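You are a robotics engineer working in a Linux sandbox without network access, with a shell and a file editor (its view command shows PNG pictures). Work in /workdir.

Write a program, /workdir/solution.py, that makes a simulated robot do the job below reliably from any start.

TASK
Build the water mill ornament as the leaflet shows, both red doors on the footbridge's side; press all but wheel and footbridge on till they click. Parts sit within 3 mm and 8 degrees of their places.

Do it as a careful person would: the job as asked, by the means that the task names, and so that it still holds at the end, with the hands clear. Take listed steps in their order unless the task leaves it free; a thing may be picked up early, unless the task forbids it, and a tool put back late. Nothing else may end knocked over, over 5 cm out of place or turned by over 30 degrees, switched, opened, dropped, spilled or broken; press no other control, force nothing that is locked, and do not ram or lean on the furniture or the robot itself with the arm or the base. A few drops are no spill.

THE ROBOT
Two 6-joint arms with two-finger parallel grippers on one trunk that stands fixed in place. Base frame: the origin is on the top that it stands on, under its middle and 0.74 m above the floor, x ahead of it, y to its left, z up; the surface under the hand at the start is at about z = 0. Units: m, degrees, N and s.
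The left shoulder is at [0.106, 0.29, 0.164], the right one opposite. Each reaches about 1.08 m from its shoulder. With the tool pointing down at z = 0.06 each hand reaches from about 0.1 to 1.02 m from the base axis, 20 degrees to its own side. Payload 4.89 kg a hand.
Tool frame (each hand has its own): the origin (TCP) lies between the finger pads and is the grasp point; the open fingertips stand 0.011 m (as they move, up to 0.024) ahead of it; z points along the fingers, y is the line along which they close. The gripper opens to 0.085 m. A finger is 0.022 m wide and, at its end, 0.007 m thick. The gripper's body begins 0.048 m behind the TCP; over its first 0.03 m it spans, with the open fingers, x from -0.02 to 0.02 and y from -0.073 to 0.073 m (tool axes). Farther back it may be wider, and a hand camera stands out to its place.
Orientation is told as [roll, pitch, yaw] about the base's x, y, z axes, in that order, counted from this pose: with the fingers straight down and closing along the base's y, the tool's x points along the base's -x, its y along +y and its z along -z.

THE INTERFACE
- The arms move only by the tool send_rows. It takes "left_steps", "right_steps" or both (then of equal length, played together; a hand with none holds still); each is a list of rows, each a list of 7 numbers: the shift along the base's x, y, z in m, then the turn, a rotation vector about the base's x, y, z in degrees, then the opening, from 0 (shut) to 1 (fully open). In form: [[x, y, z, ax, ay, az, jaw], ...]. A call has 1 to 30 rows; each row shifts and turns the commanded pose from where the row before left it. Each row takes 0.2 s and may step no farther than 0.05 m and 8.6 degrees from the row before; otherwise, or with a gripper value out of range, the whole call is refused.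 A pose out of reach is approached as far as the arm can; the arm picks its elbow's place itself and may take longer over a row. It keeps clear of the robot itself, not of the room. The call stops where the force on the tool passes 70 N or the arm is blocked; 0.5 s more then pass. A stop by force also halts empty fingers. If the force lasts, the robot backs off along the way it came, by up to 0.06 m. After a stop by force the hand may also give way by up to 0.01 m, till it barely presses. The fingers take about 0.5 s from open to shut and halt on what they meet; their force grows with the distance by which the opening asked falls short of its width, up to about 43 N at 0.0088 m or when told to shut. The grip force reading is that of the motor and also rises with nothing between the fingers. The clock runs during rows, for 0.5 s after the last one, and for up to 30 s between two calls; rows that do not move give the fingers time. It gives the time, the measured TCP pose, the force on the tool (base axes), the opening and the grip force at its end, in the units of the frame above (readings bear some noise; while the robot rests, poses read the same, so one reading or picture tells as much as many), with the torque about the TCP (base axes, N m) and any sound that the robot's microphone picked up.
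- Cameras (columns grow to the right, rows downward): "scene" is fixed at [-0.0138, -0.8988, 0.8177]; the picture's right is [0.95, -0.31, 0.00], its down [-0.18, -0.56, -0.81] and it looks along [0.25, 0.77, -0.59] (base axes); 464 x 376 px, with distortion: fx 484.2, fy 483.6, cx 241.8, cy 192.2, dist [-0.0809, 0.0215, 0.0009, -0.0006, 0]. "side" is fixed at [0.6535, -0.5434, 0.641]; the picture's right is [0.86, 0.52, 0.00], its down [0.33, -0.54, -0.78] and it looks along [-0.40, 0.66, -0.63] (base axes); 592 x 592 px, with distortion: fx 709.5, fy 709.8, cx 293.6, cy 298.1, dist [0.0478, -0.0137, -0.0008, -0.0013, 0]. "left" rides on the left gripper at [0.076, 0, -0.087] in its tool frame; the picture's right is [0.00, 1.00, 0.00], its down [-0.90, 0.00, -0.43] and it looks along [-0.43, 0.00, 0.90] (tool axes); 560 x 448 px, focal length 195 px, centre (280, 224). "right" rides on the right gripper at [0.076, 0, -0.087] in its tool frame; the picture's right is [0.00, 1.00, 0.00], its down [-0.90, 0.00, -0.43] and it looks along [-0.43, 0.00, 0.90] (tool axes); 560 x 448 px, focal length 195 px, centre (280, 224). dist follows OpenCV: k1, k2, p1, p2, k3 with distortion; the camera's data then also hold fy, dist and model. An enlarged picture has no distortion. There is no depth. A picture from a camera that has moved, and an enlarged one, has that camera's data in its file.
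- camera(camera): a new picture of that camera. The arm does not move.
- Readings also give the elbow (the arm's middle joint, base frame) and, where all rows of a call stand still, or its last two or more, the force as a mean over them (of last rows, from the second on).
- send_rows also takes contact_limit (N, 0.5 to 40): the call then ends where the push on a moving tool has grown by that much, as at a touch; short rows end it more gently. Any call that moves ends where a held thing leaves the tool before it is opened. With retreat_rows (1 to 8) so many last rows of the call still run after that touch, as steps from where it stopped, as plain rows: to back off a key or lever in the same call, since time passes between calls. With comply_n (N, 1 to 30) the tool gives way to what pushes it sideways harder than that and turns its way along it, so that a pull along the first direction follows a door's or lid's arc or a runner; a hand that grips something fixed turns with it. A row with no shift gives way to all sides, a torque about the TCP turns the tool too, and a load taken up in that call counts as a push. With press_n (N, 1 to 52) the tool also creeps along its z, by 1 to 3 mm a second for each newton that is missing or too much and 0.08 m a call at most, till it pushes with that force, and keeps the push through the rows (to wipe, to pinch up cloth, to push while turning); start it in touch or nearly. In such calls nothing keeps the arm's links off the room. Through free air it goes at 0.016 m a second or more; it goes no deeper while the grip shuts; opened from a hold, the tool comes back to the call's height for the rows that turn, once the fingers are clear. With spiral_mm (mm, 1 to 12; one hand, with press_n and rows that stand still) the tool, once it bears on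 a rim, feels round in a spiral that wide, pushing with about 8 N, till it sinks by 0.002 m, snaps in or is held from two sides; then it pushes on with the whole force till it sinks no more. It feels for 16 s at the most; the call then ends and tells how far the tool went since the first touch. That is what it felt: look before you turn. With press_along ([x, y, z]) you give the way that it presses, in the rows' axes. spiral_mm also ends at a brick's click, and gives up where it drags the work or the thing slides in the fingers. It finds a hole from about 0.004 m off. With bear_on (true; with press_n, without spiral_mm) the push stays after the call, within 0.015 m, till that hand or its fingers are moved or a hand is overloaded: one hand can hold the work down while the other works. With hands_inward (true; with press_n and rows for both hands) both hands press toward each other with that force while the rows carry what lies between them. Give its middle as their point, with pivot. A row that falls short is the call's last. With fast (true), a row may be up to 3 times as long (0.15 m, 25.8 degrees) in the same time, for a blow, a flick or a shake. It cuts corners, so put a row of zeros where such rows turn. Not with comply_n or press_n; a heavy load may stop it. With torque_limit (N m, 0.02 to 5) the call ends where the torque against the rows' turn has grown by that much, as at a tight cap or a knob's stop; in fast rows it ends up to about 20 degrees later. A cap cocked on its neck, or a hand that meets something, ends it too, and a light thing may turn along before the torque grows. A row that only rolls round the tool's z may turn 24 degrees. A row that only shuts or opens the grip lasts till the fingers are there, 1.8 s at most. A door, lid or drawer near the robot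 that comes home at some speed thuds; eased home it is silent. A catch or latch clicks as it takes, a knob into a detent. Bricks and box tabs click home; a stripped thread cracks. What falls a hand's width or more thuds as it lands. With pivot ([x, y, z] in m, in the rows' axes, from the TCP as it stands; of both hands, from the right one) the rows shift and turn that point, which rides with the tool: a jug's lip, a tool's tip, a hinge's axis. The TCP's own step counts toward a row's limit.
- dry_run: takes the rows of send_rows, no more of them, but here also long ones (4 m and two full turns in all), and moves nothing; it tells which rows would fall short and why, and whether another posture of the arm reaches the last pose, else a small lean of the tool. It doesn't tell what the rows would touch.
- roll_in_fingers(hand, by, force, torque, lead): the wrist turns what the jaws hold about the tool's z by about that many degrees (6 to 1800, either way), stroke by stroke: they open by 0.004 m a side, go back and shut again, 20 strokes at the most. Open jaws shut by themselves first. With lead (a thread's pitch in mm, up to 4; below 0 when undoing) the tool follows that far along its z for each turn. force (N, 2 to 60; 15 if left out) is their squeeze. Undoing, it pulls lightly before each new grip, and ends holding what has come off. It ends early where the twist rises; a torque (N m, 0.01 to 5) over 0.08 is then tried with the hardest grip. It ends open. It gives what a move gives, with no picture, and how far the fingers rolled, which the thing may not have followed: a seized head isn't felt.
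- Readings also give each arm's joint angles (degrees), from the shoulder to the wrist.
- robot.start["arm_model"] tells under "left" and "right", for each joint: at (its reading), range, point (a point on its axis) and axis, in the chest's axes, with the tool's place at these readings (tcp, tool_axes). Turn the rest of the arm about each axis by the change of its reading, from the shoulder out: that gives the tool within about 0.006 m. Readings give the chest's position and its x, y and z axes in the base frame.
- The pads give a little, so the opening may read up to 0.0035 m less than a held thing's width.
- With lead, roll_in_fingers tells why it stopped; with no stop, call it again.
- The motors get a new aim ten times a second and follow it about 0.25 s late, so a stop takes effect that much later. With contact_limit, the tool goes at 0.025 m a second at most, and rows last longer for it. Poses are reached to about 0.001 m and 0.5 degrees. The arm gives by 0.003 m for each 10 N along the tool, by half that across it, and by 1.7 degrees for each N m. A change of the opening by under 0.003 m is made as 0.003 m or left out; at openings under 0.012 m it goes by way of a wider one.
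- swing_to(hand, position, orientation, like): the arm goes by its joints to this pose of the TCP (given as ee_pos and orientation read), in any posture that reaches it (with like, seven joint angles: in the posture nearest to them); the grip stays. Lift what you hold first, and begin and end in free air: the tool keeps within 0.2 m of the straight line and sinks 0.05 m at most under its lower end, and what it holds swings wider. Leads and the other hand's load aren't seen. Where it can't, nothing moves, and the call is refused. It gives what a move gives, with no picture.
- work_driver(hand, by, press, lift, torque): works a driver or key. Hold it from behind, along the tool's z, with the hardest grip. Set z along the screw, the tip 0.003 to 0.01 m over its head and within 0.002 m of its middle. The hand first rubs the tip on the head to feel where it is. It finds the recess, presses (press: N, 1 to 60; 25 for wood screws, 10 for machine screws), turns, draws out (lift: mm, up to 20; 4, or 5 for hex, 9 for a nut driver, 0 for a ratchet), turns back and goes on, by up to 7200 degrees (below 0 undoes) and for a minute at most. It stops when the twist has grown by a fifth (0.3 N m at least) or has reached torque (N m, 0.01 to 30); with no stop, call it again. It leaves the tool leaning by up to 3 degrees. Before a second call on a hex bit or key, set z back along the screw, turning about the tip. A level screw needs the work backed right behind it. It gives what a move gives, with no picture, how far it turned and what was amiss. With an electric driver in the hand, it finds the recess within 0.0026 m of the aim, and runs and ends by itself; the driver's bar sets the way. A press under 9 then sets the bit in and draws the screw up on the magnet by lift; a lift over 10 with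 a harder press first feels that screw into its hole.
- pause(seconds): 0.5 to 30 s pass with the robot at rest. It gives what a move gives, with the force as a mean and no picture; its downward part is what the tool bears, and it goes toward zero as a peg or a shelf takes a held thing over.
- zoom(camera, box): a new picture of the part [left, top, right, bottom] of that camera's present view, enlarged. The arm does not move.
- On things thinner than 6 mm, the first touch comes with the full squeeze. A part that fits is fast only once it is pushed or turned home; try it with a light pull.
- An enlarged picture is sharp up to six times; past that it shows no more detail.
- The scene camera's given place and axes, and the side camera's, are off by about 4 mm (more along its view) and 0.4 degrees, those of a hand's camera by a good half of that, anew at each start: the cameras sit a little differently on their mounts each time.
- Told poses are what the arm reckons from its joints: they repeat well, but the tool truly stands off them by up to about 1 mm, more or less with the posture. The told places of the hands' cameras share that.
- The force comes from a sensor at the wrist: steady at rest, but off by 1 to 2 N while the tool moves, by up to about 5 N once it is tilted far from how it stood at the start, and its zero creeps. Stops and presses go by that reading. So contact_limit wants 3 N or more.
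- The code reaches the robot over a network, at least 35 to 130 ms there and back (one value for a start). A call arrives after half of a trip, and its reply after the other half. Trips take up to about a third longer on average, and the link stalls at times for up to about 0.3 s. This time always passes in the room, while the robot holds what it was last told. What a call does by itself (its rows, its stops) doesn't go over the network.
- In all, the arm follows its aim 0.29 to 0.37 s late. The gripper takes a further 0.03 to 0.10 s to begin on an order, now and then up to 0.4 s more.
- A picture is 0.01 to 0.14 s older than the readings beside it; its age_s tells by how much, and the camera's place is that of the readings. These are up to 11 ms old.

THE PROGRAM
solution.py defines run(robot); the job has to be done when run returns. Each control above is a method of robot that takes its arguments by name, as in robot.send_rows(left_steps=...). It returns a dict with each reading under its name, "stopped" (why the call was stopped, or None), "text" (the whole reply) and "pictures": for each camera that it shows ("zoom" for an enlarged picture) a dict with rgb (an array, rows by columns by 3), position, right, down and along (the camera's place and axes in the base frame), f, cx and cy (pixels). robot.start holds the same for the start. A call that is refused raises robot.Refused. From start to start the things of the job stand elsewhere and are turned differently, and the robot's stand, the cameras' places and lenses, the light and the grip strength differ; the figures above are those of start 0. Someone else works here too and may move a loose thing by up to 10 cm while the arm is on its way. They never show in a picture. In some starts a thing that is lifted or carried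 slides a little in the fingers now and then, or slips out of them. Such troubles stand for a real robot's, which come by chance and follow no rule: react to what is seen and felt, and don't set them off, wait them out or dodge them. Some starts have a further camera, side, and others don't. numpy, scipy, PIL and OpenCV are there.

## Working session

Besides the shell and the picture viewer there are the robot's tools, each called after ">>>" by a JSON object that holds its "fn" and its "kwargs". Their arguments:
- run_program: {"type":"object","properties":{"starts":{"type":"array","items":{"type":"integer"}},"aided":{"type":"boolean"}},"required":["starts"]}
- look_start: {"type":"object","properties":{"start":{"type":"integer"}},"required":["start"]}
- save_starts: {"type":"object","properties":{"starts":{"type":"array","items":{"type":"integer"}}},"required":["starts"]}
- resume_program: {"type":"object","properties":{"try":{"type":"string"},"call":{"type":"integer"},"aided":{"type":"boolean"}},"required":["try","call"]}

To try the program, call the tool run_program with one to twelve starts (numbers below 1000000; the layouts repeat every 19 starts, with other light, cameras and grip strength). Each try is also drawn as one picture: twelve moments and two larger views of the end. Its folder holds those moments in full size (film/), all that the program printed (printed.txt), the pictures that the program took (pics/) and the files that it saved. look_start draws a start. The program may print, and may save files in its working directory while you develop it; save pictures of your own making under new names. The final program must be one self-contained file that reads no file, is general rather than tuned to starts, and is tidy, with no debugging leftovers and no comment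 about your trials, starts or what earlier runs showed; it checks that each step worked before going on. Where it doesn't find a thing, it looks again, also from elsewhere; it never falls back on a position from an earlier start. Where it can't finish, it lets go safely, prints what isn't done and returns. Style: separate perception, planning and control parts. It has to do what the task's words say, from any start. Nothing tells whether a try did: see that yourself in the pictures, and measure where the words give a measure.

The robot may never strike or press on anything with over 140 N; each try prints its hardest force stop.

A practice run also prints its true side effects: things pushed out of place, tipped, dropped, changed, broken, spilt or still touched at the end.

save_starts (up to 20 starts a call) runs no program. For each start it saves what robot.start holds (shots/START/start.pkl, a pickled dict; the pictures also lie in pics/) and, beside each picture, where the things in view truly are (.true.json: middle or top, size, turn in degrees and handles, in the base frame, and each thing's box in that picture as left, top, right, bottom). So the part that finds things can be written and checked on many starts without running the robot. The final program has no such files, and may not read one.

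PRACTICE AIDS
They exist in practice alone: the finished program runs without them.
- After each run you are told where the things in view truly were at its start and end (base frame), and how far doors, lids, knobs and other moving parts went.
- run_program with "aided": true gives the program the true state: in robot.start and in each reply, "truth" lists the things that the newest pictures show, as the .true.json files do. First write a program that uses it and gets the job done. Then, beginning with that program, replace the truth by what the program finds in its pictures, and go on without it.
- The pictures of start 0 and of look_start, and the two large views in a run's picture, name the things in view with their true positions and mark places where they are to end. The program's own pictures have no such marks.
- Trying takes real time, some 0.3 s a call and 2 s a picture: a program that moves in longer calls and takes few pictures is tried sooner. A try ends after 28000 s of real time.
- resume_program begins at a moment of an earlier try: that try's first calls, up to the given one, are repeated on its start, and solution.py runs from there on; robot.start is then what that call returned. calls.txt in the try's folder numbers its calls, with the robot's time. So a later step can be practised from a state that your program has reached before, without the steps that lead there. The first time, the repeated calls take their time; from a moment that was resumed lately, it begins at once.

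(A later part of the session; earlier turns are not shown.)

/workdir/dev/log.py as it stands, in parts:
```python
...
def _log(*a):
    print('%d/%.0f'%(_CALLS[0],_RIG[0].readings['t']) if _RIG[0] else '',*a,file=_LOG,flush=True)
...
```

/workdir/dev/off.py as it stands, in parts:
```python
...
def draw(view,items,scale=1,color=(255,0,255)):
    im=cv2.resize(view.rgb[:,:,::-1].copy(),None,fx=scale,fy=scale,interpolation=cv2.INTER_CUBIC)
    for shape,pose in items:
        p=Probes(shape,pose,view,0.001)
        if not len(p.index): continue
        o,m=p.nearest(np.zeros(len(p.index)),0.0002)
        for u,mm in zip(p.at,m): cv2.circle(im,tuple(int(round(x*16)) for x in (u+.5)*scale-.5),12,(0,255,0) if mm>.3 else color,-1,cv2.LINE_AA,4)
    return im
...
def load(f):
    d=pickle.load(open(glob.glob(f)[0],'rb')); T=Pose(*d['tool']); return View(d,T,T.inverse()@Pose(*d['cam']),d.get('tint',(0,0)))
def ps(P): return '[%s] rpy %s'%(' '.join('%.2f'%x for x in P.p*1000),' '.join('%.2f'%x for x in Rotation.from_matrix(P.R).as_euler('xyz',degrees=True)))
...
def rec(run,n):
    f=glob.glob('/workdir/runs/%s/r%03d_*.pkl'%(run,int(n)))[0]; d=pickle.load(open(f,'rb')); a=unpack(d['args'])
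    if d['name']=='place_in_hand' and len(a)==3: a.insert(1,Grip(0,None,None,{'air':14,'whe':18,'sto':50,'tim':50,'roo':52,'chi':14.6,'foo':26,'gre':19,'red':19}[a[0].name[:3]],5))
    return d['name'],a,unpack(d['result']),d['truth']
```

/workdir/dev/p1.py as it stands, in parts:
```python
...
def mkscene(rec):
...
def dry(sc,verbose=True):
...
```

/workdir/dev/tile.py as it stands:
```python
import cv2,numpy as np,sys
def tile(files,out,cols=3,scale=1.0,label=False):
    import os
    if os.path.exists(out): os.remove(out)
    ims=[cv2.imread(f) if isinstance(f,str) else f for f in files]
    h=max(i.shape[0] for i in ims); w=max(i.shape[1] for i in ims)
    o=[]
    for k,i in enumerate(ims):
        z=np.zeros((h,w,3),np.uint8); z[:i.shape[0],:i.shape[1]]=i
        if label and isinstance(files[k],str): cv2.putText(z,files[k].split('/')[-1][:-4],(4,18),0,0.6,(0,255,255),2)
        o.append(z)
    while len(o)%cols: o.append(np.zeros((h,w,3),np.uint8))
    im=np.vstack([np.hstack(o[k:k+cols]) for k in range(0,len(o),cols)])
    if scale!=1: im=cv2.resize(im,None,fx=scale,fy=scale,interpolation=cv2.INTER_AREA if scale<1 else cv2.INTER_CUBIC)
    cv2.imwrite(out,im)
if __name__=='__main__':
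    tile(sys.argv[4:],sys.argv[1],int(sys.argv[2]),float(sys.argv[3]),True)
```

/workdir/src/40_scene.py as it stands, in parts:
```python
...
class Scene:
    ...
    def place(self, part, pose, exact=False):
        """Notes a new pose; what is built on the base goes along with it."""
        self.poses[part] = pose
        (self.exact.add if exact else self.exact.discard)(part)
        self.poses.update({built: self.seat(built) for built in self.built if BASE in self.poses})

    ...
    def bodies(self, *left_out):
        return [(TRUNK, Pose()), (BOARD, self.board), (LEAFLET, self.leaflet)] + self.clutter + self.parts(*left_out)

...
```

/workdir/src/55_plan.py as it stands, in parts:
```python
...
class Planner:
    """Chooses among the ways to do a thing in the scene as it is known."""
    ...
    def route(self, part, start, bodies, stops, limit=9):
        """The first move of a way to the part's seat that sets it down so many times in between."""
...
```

View /workdir/runs/018_start1/film.png

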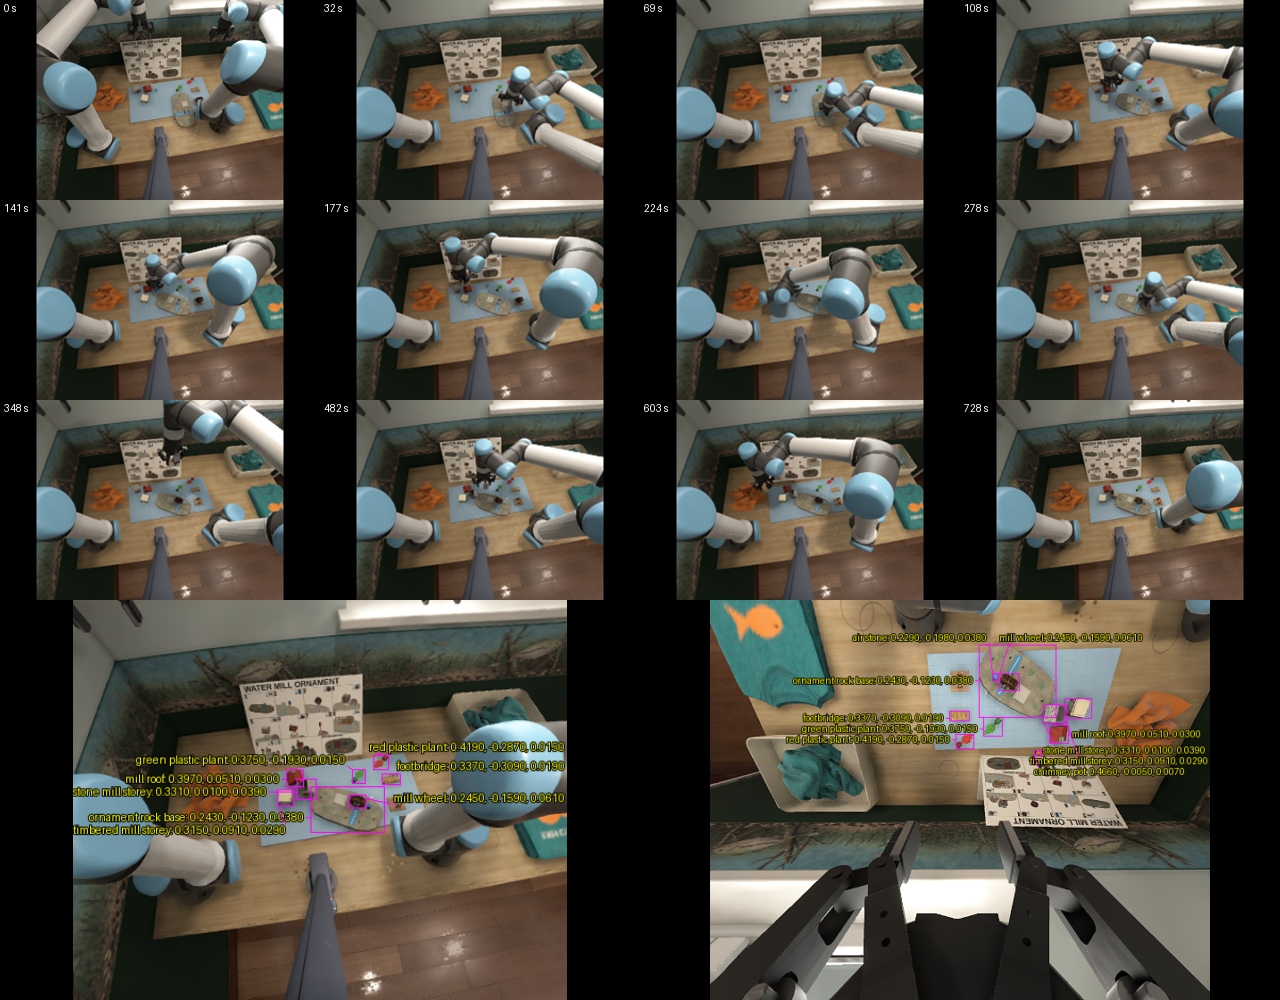

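```bash
cd /workdir; ls -la --time-style=full-iso runs | tail -8; ls -la --time-style=full-iso runs/018_start6 2>/dev/null | head -20; ls -lat --time-style=full-iso runs/018_start0 | sed -n '1,4p;$p'; ls -lat --time-style=full-iso runs/018_start1 | sed -n '1,4p;$p'; ls -la --time-style=full-iso . ; ps aux --sort=-%cpu | head -8; df -h /workdir | tail -1; free -m
```

```text
drwxr-xr-x  4 agent agent  4096 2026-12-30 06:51:35.193742315 +0000 016_start18
drwxr-xr-x  4 agent agent  4096 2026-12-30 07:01:25.021715827 +0000 016_start2
drwxr-xr-x  4 agent agent  4096 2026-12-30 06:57:49.397725510 +0000 016_start27
drwxr-xr-x  4 agent agent 12288 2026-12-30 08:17:06.765511862 +0000 017_start2
drwxr-xr-x  4 agent agent  4096 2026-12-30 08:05:54.937542033 +0000 017_start27
drwxr-xr-x  4 agent agent  4096 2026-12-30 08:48:25.537427488 +0000 018_start0
drwxr-xr-x  4 agent agent  4096 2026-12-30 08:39:14.450446408 +0000 018_start1
drwxr-xr-x  4 agent agent  4096 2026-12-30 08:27:22.273484220 +0000 018_start6
total 3504
drwxr-xr-x  4 agent agent   4096 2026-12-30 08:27:22.273484220 +0000 .
drwxr-xr-x 35 agent agent   4096 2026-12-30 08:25:08.325490236 +0000 ..
drwxr-xr-x  2 agent agent   4096 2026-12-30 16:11:48.652232772 +0000 .link
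-rw-r--r--  1 agent agent   2621 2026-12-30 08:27:22.273484220 +0000 log.txt
drwxr-xr-x  2 agent agent   4096 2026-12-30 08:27:21.315989638 +0000 pics
-rw-r--r--  1 agent agent      0 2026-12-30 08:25:08.644428884 +0000 printed.txt
-rw-r--r--  1 agent agent 466241 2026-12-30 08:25:19.923263546 +0000 r001_revise.pkl
-rw-r--r--  1 agent agent 502062 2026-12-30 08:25:35.967175323 +0000 r002_mount_from_base.pkl
-rw-r--r--  1 agent agent 466569 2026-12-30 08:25:45.413374285 +0000 r003_revise.pkl
-rw-r--r--  1 agent agent 226854 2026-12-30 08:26:02.606096893 +0000 r004_identify.pkl
-rw-r--r--  1 agent agent 127357 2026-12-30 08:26:18.702808897 +0000 r005_pinpoint.pkl
-rw-r--r--  1 agent agent 464791 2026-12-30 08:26:53.329409496 +0000 r006_revise.pkl
-rw-r--r--  1 agent agent 519844 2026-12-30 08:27:12.458535243 +0000 r007_mount_from_base.pkl
-rw-r--r--  1 agent agent 465042 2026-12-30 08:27:14.074610786 +0000 r008_revise.pkl
-rw-r--r--  1 agent agent 208220 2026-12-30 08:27:22.277790207 +0000 r009_identify.pkl
-rw-r--r--  1 agent agent 103962 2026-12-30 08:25:08.333428786 +0000 solution.py
total 18352
drwxr-xr-x  4 agent agent    4096 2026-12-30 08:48:25.537427488 +0000 .
drwxr-xr-x  2 agent agent    4096 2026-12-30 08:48:25.469427492 +0000 film
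-rw-r--r--  1 agent agent   23713 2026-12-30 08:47:47.021429218 +0000 log.txt
-rw-r--r--  1 agent agent 1448912 1970-01-01 00:00:00.000000000 +0000 film.png
total 29104
drwxr-xr-x  4 agent agent    4096 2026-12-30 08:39:14.450446408 +0000 .
drwxr-xr-x  2 agent agent    4096 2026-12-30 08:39:12.661452318 +0000 film
-rw-r--r--  1 agent agent   16381 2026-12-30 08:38:54.333942512 +0000 log.txt
-rw-r--r--  1 agent agent 1412558 1970-01-01 00:00:00.000000000 +0000 film.png
total 144
drwxr-xr-x 10 agent agent   4096 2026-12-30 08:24:42.977491374 +0000 .
drwxr-xr-x 22 root  root    4096 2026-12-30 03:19:48.038312979 +0000 ..
drwxr-xr-x  2 agent agent   4096 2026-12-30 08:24:14.881858130 +0000 dev
drwxr-xr-x  3 agent agent   4096 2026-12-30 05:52:52.201900529 +0000 old
drwxr-xr-x  2 agent agent   4096 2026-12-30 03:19:46.226313061 +0000 pics
drwxr-xr-x 35 agent agent   4096 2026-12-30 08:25:08.325490236 +0000 runs
drwxr-xr-x 21 agent agent   4096 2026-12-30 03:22:35.558305456 +0000 shots
-rw-r--r--  1 agent agent 103962 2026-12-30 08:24:42.328890219 +0000 solution.py
drwxr-xr-x  2 agent agent   4096 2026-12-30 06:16:45.484724282 +0000 src
drwxr-xr-x  3 agent agent   4096 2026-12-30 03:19:46.210577527 +0000 start0
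drwxr-xr-x  2 agent agent   4096 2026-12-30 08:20:52.957501704 +0000 view
USER       PID %CPU %MEM    VSZ   RSS TTY      STAT START   TIME COMMAND
root         1  0.2  0.3  66724 13920 ?        S<Ll 03:19   2:09 /process_api --firecracker-init --addr 0.0.0.0:2024 --max-ws-buffer-size 32768 --block-local-connections --log-vsock-port 5002 --control-vsock-port 5001 --listen-vsock-port 2024 --tcp-readiness-only --auth-required
root      4944  0.0  0.0      0     0 ?        I    08:47   0:01 [kworker/0:1-events]
root      4433  0.0  0.0      0     0 ?        I    07:41   0:01 [kworker/1:2-virtio_vsock]
root        41  0.0  0.0      0     0 ?        S    03:19   0:02 [kcompactd0]
root        43  0.0  0.0      0     0 ?        SN   03:19   0:02 [khugepaged]
root        15  0.0  0.0      0     0 ?        I    03:19   0:01 [rcu_preempt]
/dev/vda        252G  2.7G   79G   4% /
               total        used        free      shared  buff/cache   available
Mem:            3984         269        3793          13          92        3715
Swap:              0           0           0
```

```bash
cd /workdir; cat runs/018_start6/log.txt | cut -c1-220; ls -la --time-style=full-iso runs/018_start6/pics | tail -4
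```

```text
9/10 #1 revise base:[217.4 -5.1 7.7|6.3 -0.3 -89.6] T-err[ 6.7  2.3 -0.2] tilt6 yaw-89.0 1.2s
18/32 #2 mount_from_base d[1.9 -2.2 -0.0|-0.0 0.1 0.1] [215.2 -7.6 7.0|6.9 -0.3 -89.9] False 1.6s
18/32 #3 revise wheel rest:[296.5 -199.5 8.2|0.4 -0.4 -0.3] T-err[-3.6  0.4 -0.8] tilt0 yaw-90.0 air stone:[437.6 -202.6 16.7|96.3 -51.3 167.4] T-err[-1.9 -1.7 -0. ] tilt90 yaw173.0 wheel:[298.3 -201.4 45.6|-0.1 0.3 89.4
18/32    plan 3.5s
22/51 #4 identify red plant n2 [350.6 -35.3 20.7|-98.0 -12.4 -107.8] sure=True d[-0.0 0.4 0.6|150.9 -58.1 -20.4] sh0.12 ag0.82 T-err[-0.1  0.3  0.5] tilt98 yaw69.0 1.8s
22/51    plan 4.0s
22/51 MOVE base right cost 1.2 lean 7/0 w18 gap5.0 tip [30.   3.  24.5] to [265.2 -7.6 9.0|0.0 0.0 -89.9]
27/70 #5 pinpoint base d[0.2 0.2 0.0|0.0 0.0 0.1] sh0.38 ag0.66 T-err[ 4.5  0.  -0.9] tilt6 yaw-89.0 0.3s
29/75    feel False off [-0.95 -0.01  0.5 ] F [-0.7  0.2  1. ] 
30/78    feel False off [-0.2  -0.05 -0.39] F [-0.9 -0.4 -1. ] 0.002
31/79    shut 0.0179 45.7 F [-0.6 -0.5 -0.6]
34/84    feel False off [-0.7   0.15 -0.4 ] F [-0.7 -0.3 -8.4] 
35/86    feel False off [ 0.51 -0.72  0.  ] F [-1.5 -0.3 -9.5] 
36/87    feel False off [-0.38  0.21  0.6 ] F [-1.3 -0.7 -8.7] 
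37/89    feel False off [ 0.53 -0.15 -0.2 ] F [-0.9 -0.3 -9.2] 
38/90    feel False off [-0.56 -0.42 -0.3 ] F [ -0.7   0.3 -10. ] 
39/91    feel False off [0.85 0.41 0.5 ] F [-0.7 -0.4 -9.3] 
40/93    feel False off [-0.6  0.1  0.7] F [-1.6 -0.6 -5. ] 0.001
42/99    feel False off [ 0.13 -0.57  0.2 ] F [-1.2 -0.8 -0.2] 
47/106 #6 revise base:[266.3 -7.4 8.9|0.8 -0.6 -90.5] T-err[ 4.5  0.1 -0.1] tilt0 yaw-90.0 0.7s
56/127 #7 mount_from_base d[-0.3 0.3 -0.9|0.1 0.1 -0.1] [265.9 -7.3 9.0|0.1 -0.1 -90.4] True 2.6s
56/127 #8 revise timbered storey:moved [265.8 -102.6 27.0|2.6 0.7 13.4] T-err[ -97.7 -230.4   17.5] tilt0 yaw-60.0 1.4s
60/137 #9 identify air stone n2 [439.8 -201.0 16.0|90.0 -52.5 174.4] sure=True d[2.2 1.6 -0.8|4.0 0.5 2.1] sh0.26 ag0.80 T-err[-0.2 -0.1 -0. ] tilt90 yaw173.0 0.9s
-rw-r--r-- 1 agent agent    196 1970-01-01 00:00:00.000000000 +0000 074_zoom.json
-rw-r--r-- 1 agent agent 341030 1970-01-01 00:00:00.000000000 +0000 074_zoom.png
-rw-r--r-- 1 agent agent    203 1970-01-01 00:00:00.000000000 +0000 076_zoom.json
-rw-r--r-- 1 agent agent 354829 1970-01-01 00:00:00.000000000 +0000 076_zoom.png
```

```bash
cd /workdir/dev; cat > h1.py <<'E'
from off import *
import time,signal
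k,a,r,t=rec('018_start6',9)
part,views,sc=a; sc.place(part,r[0],True)
for p,P in sc.poses.items(): print(p.name,ps(P))
pl=Planner(sc); n=[0]; f=pl.strain
def g(*a): n[0]+=1; return f(*a)
pl.strain=g
for stops in (0,1):
    t0=time.time(); n[0]=0
    def h(*a): raise TimeoutError
    signal.signal(signal.SIGALRM,h); signal.alarm(100)
    try: m=pl.route(part,sc.poses[part],sc.bodies(part),stops)
    except TimeoutError: m='timeout'
    print(stops,m,n[0],time.time()-t0)
k,a,r,t=rec('018_start6',8)
sc,v,parts=a
cv2.imwrite('/workdir/view/a.png',draw(v,[(p.shape,P) for p,P in sc.poses.items()]))
print([(x['name'],x['centre']) for x in t])
E
OMP_NUM_THREADS=1 timeout 300 python3 h1.py
```

```text
wheel rest [296.50 -199.49 8.16] rpy 0.38 -0.38 -0.31
air stone [439.78 -201.00 15.97] rpy 90.03 -52.47 174.44
wheel [298.28 -201.35 45.63] rpy -0.06 0.27 89.41
stone storey [388.39 275.34 8.94] rpy 0.45 -0.29 169.91
roof [430.93 17.37 7.96] rpy -0.38 0.28 167.55
chimney pot [347.59 21.46 15.71] rpy 88.86 7.31 68.21
footbridge [420.34 -129.46 10.23] rpy -1.24 1.76 -84.06
green plant [340.83 -174.04 20.28] rpy 97.59 -10.30 173.33
red plant [350.61 -35.33 20.74] rpy -98.05 -12.39 -107.83
base [265.84 -7.25 9.00] rpy 0.00 0.00 -90.41
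timbered storey [265.85 -102.55 27.03] rpy 2.64 0.66 13.40
0 None 0 0.11100268363952637
1 timeout 34752 100.001384973526
[('ornament rock base', [0.264, -0.006, 0.038]), ('mill wheel', [0.3, -0.2, 0.047]), ('footbridge', [0.422, -0.128, 0.019]), ('air stone', [0.441, -0.19, 0.016]), ('stone mill storey', [0.387, 0.278, 0.032]), ('timbered mill storey', [0.364, 0.127, 0.029]), ('mill roof', [0.431, 0.019, 0.03]), ('chimney pot', [0.358, 0.019, 0.016]), ('green plastic plant', [0.345, -0.135, 0.015]), ('red plastic plant', [0.387, -0.049, 0.015]), ('blue project board', [0.37, 0.0, 0.005]), ('wooden wheel rest', [0.3, -0.2, 0.031]), ('water mill leaflet', [0.642, -0.032, 0.133])]
```

View /workdir/view/a.png

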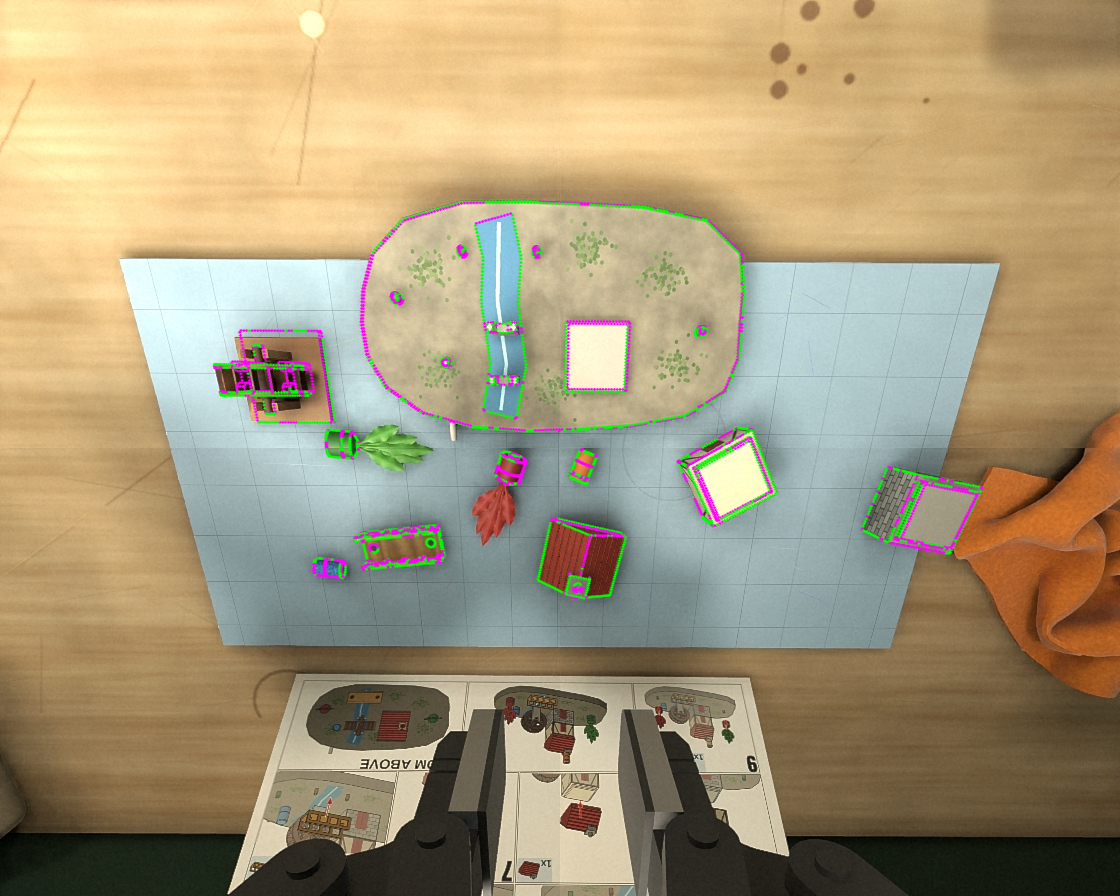

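```bash
cd /workdir/dev; cat > h2.py <<'E'
from off import *
k,a,r,t=rec('018_start1',34)
part,views,sc=a
ims=[v.rgb[:,:,::-1] for v in views]
cv2.imwrite('/workdir/view/a.png',np.vstack([np.hstack(ims[:2]),np.hstack(ims[2:])]))
k,a,r,t=rec('018_start6',8)
sc,v,parts=a
for px in ((728,480),(598,355),(640,280),(700,100),(1000,130),(760,600)):
    print(px,v.rgb[px[1]-5:px[1]+5,px[0]-5:px[0]+5].mean((0,1)),v.hues[px[1]-5:px[1]+5,px[0]-5:px[0]+5].mean((0,1))-v.tint)
E
OMP_NUM_THREADS=1 timeout 300 python3 h2.py; cat p1.py; cat t1.py
```

```text
(728, 480) [254.36 254.21 204.71] [ 0.1205 -0.2168]
(598, 355) [254.03 248.24 214.08] [ 0.1425 -0.1497]
(640, 280) [174.86 174.96 127.86] [ 0.1202 -0.3077]
(700, 100) [239.13 200.67 139.78] [ 0.2908 -0.355 ]
(1000, 130) [198.48 164.69 110.12] [ 0.3007 -0.3911]
(760, 600) [152.87 173.66 174.09] [-0.003  -0.0031]
from off import *
import time,traceback
PARTS={p.name:p for p in [BASE,WHEEL_REST]+STEPS}
def mkscene(rec):
    poses,b,l,cl=rec; sc=Scene(); sc.board=Pose(*b); sc.leaflet=Pose(*l); sc.clutter=[(Shape([Solid(c/MM)],spacing=6.0),Pose()) for c in cl]
    for n,P in poses.items():
        p=PARTS[n]; P=Pose(*P)
        if p is not WHEEL and not (p is BASE and angle_between(P.R[:,2],EZ)>3) and not(n=='stone storey' and angle_between(P.R[:,2],EZ)>6):
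            rest=min([r@a@s@sp for r in p.rests for a in p.alike for s in p.same for sp in p.spins] if p in STEPS else [np.eye(3)],key=lambda r:angle_between(r[2],P.R[2]))
            P=sc.set_down(p,swing(P.R@rest[2],EZ)@P.R,P(p.shape.middle))
        sc.poses[p]=P
    return sc
MOUNT=Pose((0.076,0,-0.087),CAMERA_AXES)
def lean(T): return angle_between(T.R[:,2],-EZ)
def dry(sc,verbose=True):
    pl=Planner(sc); out=[]; cur=[Pose(sc.board.p+(0.01,0,LOOKOUT),DOWN)]
    def go(T,op=85,load=None):
        try: path=pl.crossing(cur[0],T,op,load)
        except Setback: print(ps(cur[0]),ps(T),[solve_arm(pl.hand,x)[0].round() for x in (cur[0],T)]); raise
        if path_through(pl.hand,[cur[0],path[0]]) is None or path_through(pl.hand,[path[-1],T]) is None: out.append('!!LEG')
        cur[0]=T
    def inspect(p):
        k=sc.poses[p]; axis=k.R[:,0] if abs(k.R[2,0])<.7 else k.R[:,2]
        for b in (40,220,130,310):
            T=pl.viewpoint(MOUNT,cur[0],p,heading(axis)+b)
            if T is None: out.append('!!view')
            else: go(T)
    def use(h):
        if h!=pl.hand:
            go(PARKED[pl.hand]); pl.hand=h; cur[0]=PARKED[h]; out.append('<'+h+'>'); go(Pose(sc.board.p+(0.01,0,LOOKOUT),DOWN)); cal()
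    def cal():
        vs=pl.round_views(MOUNT,sc.poses[BASE].p)
        if len(vs)<4: out.append('!!cal%d'%len(vs))
        for T in vs: go(T)
    def do(m):
        use(m.hand); g=m.grip; T=g.start@g.tool; U=m.goal@g.tool
        out.append('%s(%.1f %.0f/%.0f)'%(m.part.name[:3],m.cost,lean(T),lean(U)))
        go(T.backed(STANDOFF),round(g.width+2*g.gap)); cur[0]=T.shifted(.02*EZ); sc.poses.pop(m.part)
        if m.part is not BASE: go(U.shifted(HOVER*EZ),round(g.width),Load(m.part,g,g.tool.inverse()))
        sc.place(m.part,m.goal); cur[0]=U.backed(STANDOFF)
    t0=time.time()
    try:
        cal()
        for k in range(4):
            if pl.base_is_borne(sc.poses[BASE],5*MM): break
            s=sc.poses[BASE]; m=pl.base_move(); do(m)
            if m.part is BASE: out.append('d%.0f/%.0f'%(s.gap(m.goal)[0]*1e3,s.gap(m.goal)[1]))
        for p in STEPS:
            for k in range(6):
                inspect(p)
                if sc.is_seated(p): break
                do(pl.next_move(p))
            if p.push:
                h,T=pl.pressing_pose(p)
                if h!=pl.hand or lean(T)>1: out.append('press:%s%.0f'%(h[0],lean(T)))
                sc.clicked.add(p)
            sc.built.append(p); go(Pose(sc.board.p+(0.01,0,LOOKOUT),DOWN))
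    except Setback as e: out.append('!!SETBACK %s %s'%(e,traceback.format_exc().splitlines()[-7:-3] if verbose else ''))
    return ' '.join(out)+' %.0fs'%(time.time()-t0)
if __name__=='__main__':
    scs=pickle.load(open('scenes.pkl','rb'))
    for k in (sys.argv[1:] or scs): print(k,dry(mkscene(scs[k])),flush=True)
from off import *
import time
TN={'base':'ornament rock base','stone storey':'stone mill storey','timbered storey':'timbered mill storey','roof':'mill roof','wheel':'mill wheel','air stone':'air stone','green plant':'green plastic plant','red plant':'red plastic plant','wheel rest':'wooden wheel rest'}
def survey(d,verbose=True):
    w=load(d+'/v001*.pkl'); w.tint=np.float32(find_tint(w)); b0=find_board(w)
    v=load(d+'/v002*.pkl'); v.tint=w.tint; v.screens=[(gripper_shape(85),v.tool)]; t=pickle.load(open(d+'/truth.pkl','rb'))
    sc=Scene(); sc.board=find_board(v); sc.leaflet=find_leaflet(v,sc.board); w.screens=[(gripper_shape(85),w.tool)]; sc.clutter=find_clutter(w,b0)
    tb=t['blue project board']; tl=t['water mill leaflet']
    out=[d[-2:],'board %.0f/%.0f'%(np.linalg.norm(b0.p[:2]-tb['centre'][:2])*1e3,np.linalg.norm(sc.board.p[:2]-tb['centre'][:2])*1e3),'leaf %s %.0f'%(np.round((sc.leaflet([0,.0965,0])-tl['centre'])[:2]*1e3),heading(sc.leaflet.R[:,0])-tl['yaw'])]
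    t0=time.time()
    for p in [BASE,WHEEL_REST]+STEPS:
        P=locate(p,v,sc); tt=t[TN.get(p.name,p.name)]
        if P is None: out.append(p.name[:5]+' NONE'); continue
        sc.poses[p]=P; e=np.linalg.norm(P(p.shape.middle)-tt['centre'])*1e3
        out.append('%s %.0f/%.0f/%.2f'%(p.name[:3],e,angle_between(P.R[:,2],EZ)-tt['tilt'],refine_pose(p.shape,P,[v],freedom(.3,.3))[1]+.5*agreement(p.shape,P,[v])-.3))
    if verbose: print(' '.join(out),len(sc.clutter),'%.1fs'%(time.time()-t0))
    return sc,v
if __name__=='__main__':
    ims=[]; scs={}
    for d in sorted(glob.glob('/workdir/runs/01[23]_start*')):
        sc,v=survey(d)
        scs[d[-2:]]=({p.name:(P.p,P.R) for p,P in sc.poses.items()},(sc.board.p,sc.board.R),(sc.leaflet.p,sc.leaflet.R),[s.corners for s,_ in sc.clutter])
        v.screens=[]; ims.append(draw(v,sc.bodies()[1:]))
    pickle.dump(scs,open('/workdir/dev/scenes.pkl','wb'))
    for k in range(0,len(ims),4): tile(ims[k:k+4],'/workdir/view/s%d.png'%(k//4),2,0.75)
```

View /workdir/view/a.png

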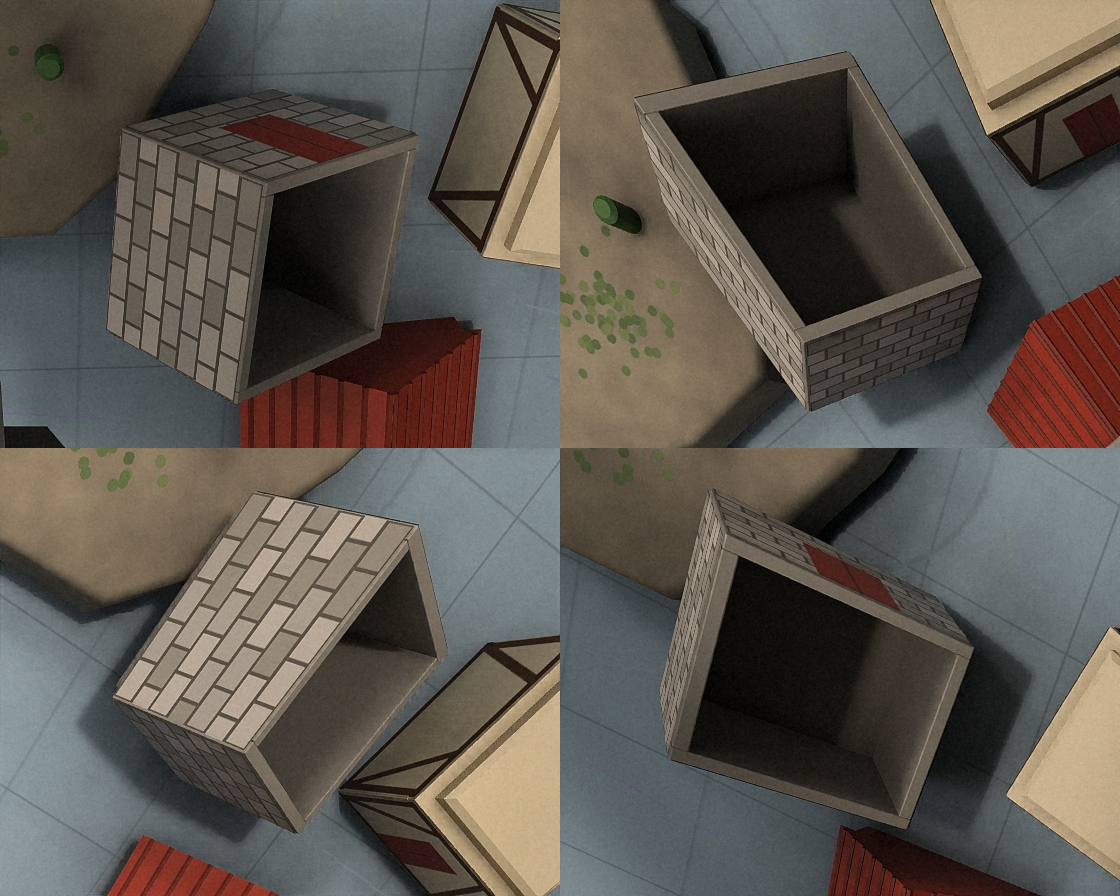

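```bash
cd /workdir/dev; cp -r ../src ../old/src_018; cat >> log.py <<'E'
import threading, os, sys
def _watchdog():
    _log('WATCHDOG',' < '.join(f.name for f in traceback.extract_stack(sys._current_frames()[threading.main_thread().ident])[::-1][:10]))
    import ctypes; ctypes.pythonapi.PyThreadState_SetAsyncExc(ctypes.c_ulong(threading.main_thread().ident),ctypes.py_object(RuntimeError))
_logged_run=run
def run(robot):
    t=threading.Timer(4200,_watchdog); t.daemon=True; t.start()
    try: _logged_run(robot)
    finally: t.cancel()
E
cat > p2.py <<'E'
from p1 import *
f=Planner.strain; n=[0]
def g(*a): n[0]+=1; return f(*a)
Planner.strain=g
r=Planner.route; depth=[0]; stats=[]
def route(self,part,start,bodies,stops,limit=9):
    depth[0]+=1; n0=n[0]; t0=time.time()
    try: m=r(self,part,start,bodies,stops,limit); return m
    finally:
        depth[0]-=1
        if not depth[0] and time.time()-t0>1.5: stats.append('%s/%d:%d,%.0fs,%s'%(part.name[:5],stops,n[0]-n0,time.time()-t0,bool(m)))
Planner.route=route
scs=pickle.load(open('scenes.pkl','rb'))
for k in (sys.argv[1:] or scs): stats.clear(); s=dry(mkscene(scs[k])); print(k,s[-5:],'!!' in s,stats,flush=True)
E
python3 -c "
import pickle; print(list(pickle.load(open('scenes.pkl','rb'))))"; OMP_NUM_THREADS=1 timeout 570 python3 p2.py
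```

```text
['25', '19', '20', '22', '23', '24', '26', '27', '28', '29', '31', '33', '34']
25 ) 21s False ['stone/0:10,2s,True']
19 ) 19s False []
20 ) 23s False []
22 ) 23s False []
23 ) 21s False []
24 ) 26s False ['chimn/2:1121,3s,True']
26 ) 23s False ['chimn/2:485,2s,True']
27 ) 15s False []
28 ) 21s False []
29 ) 19s True []
31 ) 67s True ['stone/0:3002,6s,False', 'stone/1:14807,34s,True', 'stone/0:2634,6s,True', 'footb/0:557,4s,True']
33 ) 21s False ['air s/2:1166,4s,True', 'air s/1:567,2s,True']
34 ) 20s False []
```

```bash
cd /workdir/dev; tail -12 log.py; OMP_NUM_THREADS=1 timeout 300 python3 p1.py 29 31
```

```text
def run(robot):
    try: _run(robot)
    finally: _log('END cpu %.0f'%time.process_time())
import threading, os, sys
def _watchdog():
    _log('WATCHDOG',' < '.join(f.name for f in traceback.extract_stack(sys._current_frames()[threading.main_thread().ident])[::-1][:10]))
    import ctypes; ctypes.pythonapi.PyThreadState_SetAsyncExc(ctypes.c_ulong(threading.main_thread().ident),ctypes.py_object(RuntimeError))
_logged_run=run
def run(robot):
    t=threading.Timer(4200,_watchdog); t.daemon=True; t.start()
    try: _logged_run(robot)
    finally: t.cancel()
29 !!cal3 bas(1.4 2/7) d54/6 air(1.1 0/0) air(7.1 30/60) air(1.6 0/0) whe(1.1 2/0) sto(1.4 0/0) tim(1.4 0/0) roo(1.6 0/0) chi(6.5 43/45) chi(1.6 0/0) foo(1.7 0/0) gre(1.2 0/0) gre(7.8 45/52) gre(4.0 15/15) press:r7 red(7.8 45/52) red(4.1 15/15) 21s
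31 air(7.1 30/60) air(1.6 0/0) whe(1.1 1/0) !!view <left> sto(6.1 15/15) sto(2.8 7/7) tim(1.4 0/0) roo(1.5 0/0) chi(1.1 2/2) chi(7.0 28/60) chi(1.6 0/0) foo(2.3 7/7) gre(1.3 0/0) gre(7.8 45/52) gre(4.2 15/15) press:l7 red(8.4 38/60) red(4.1 15/15) 59s
```

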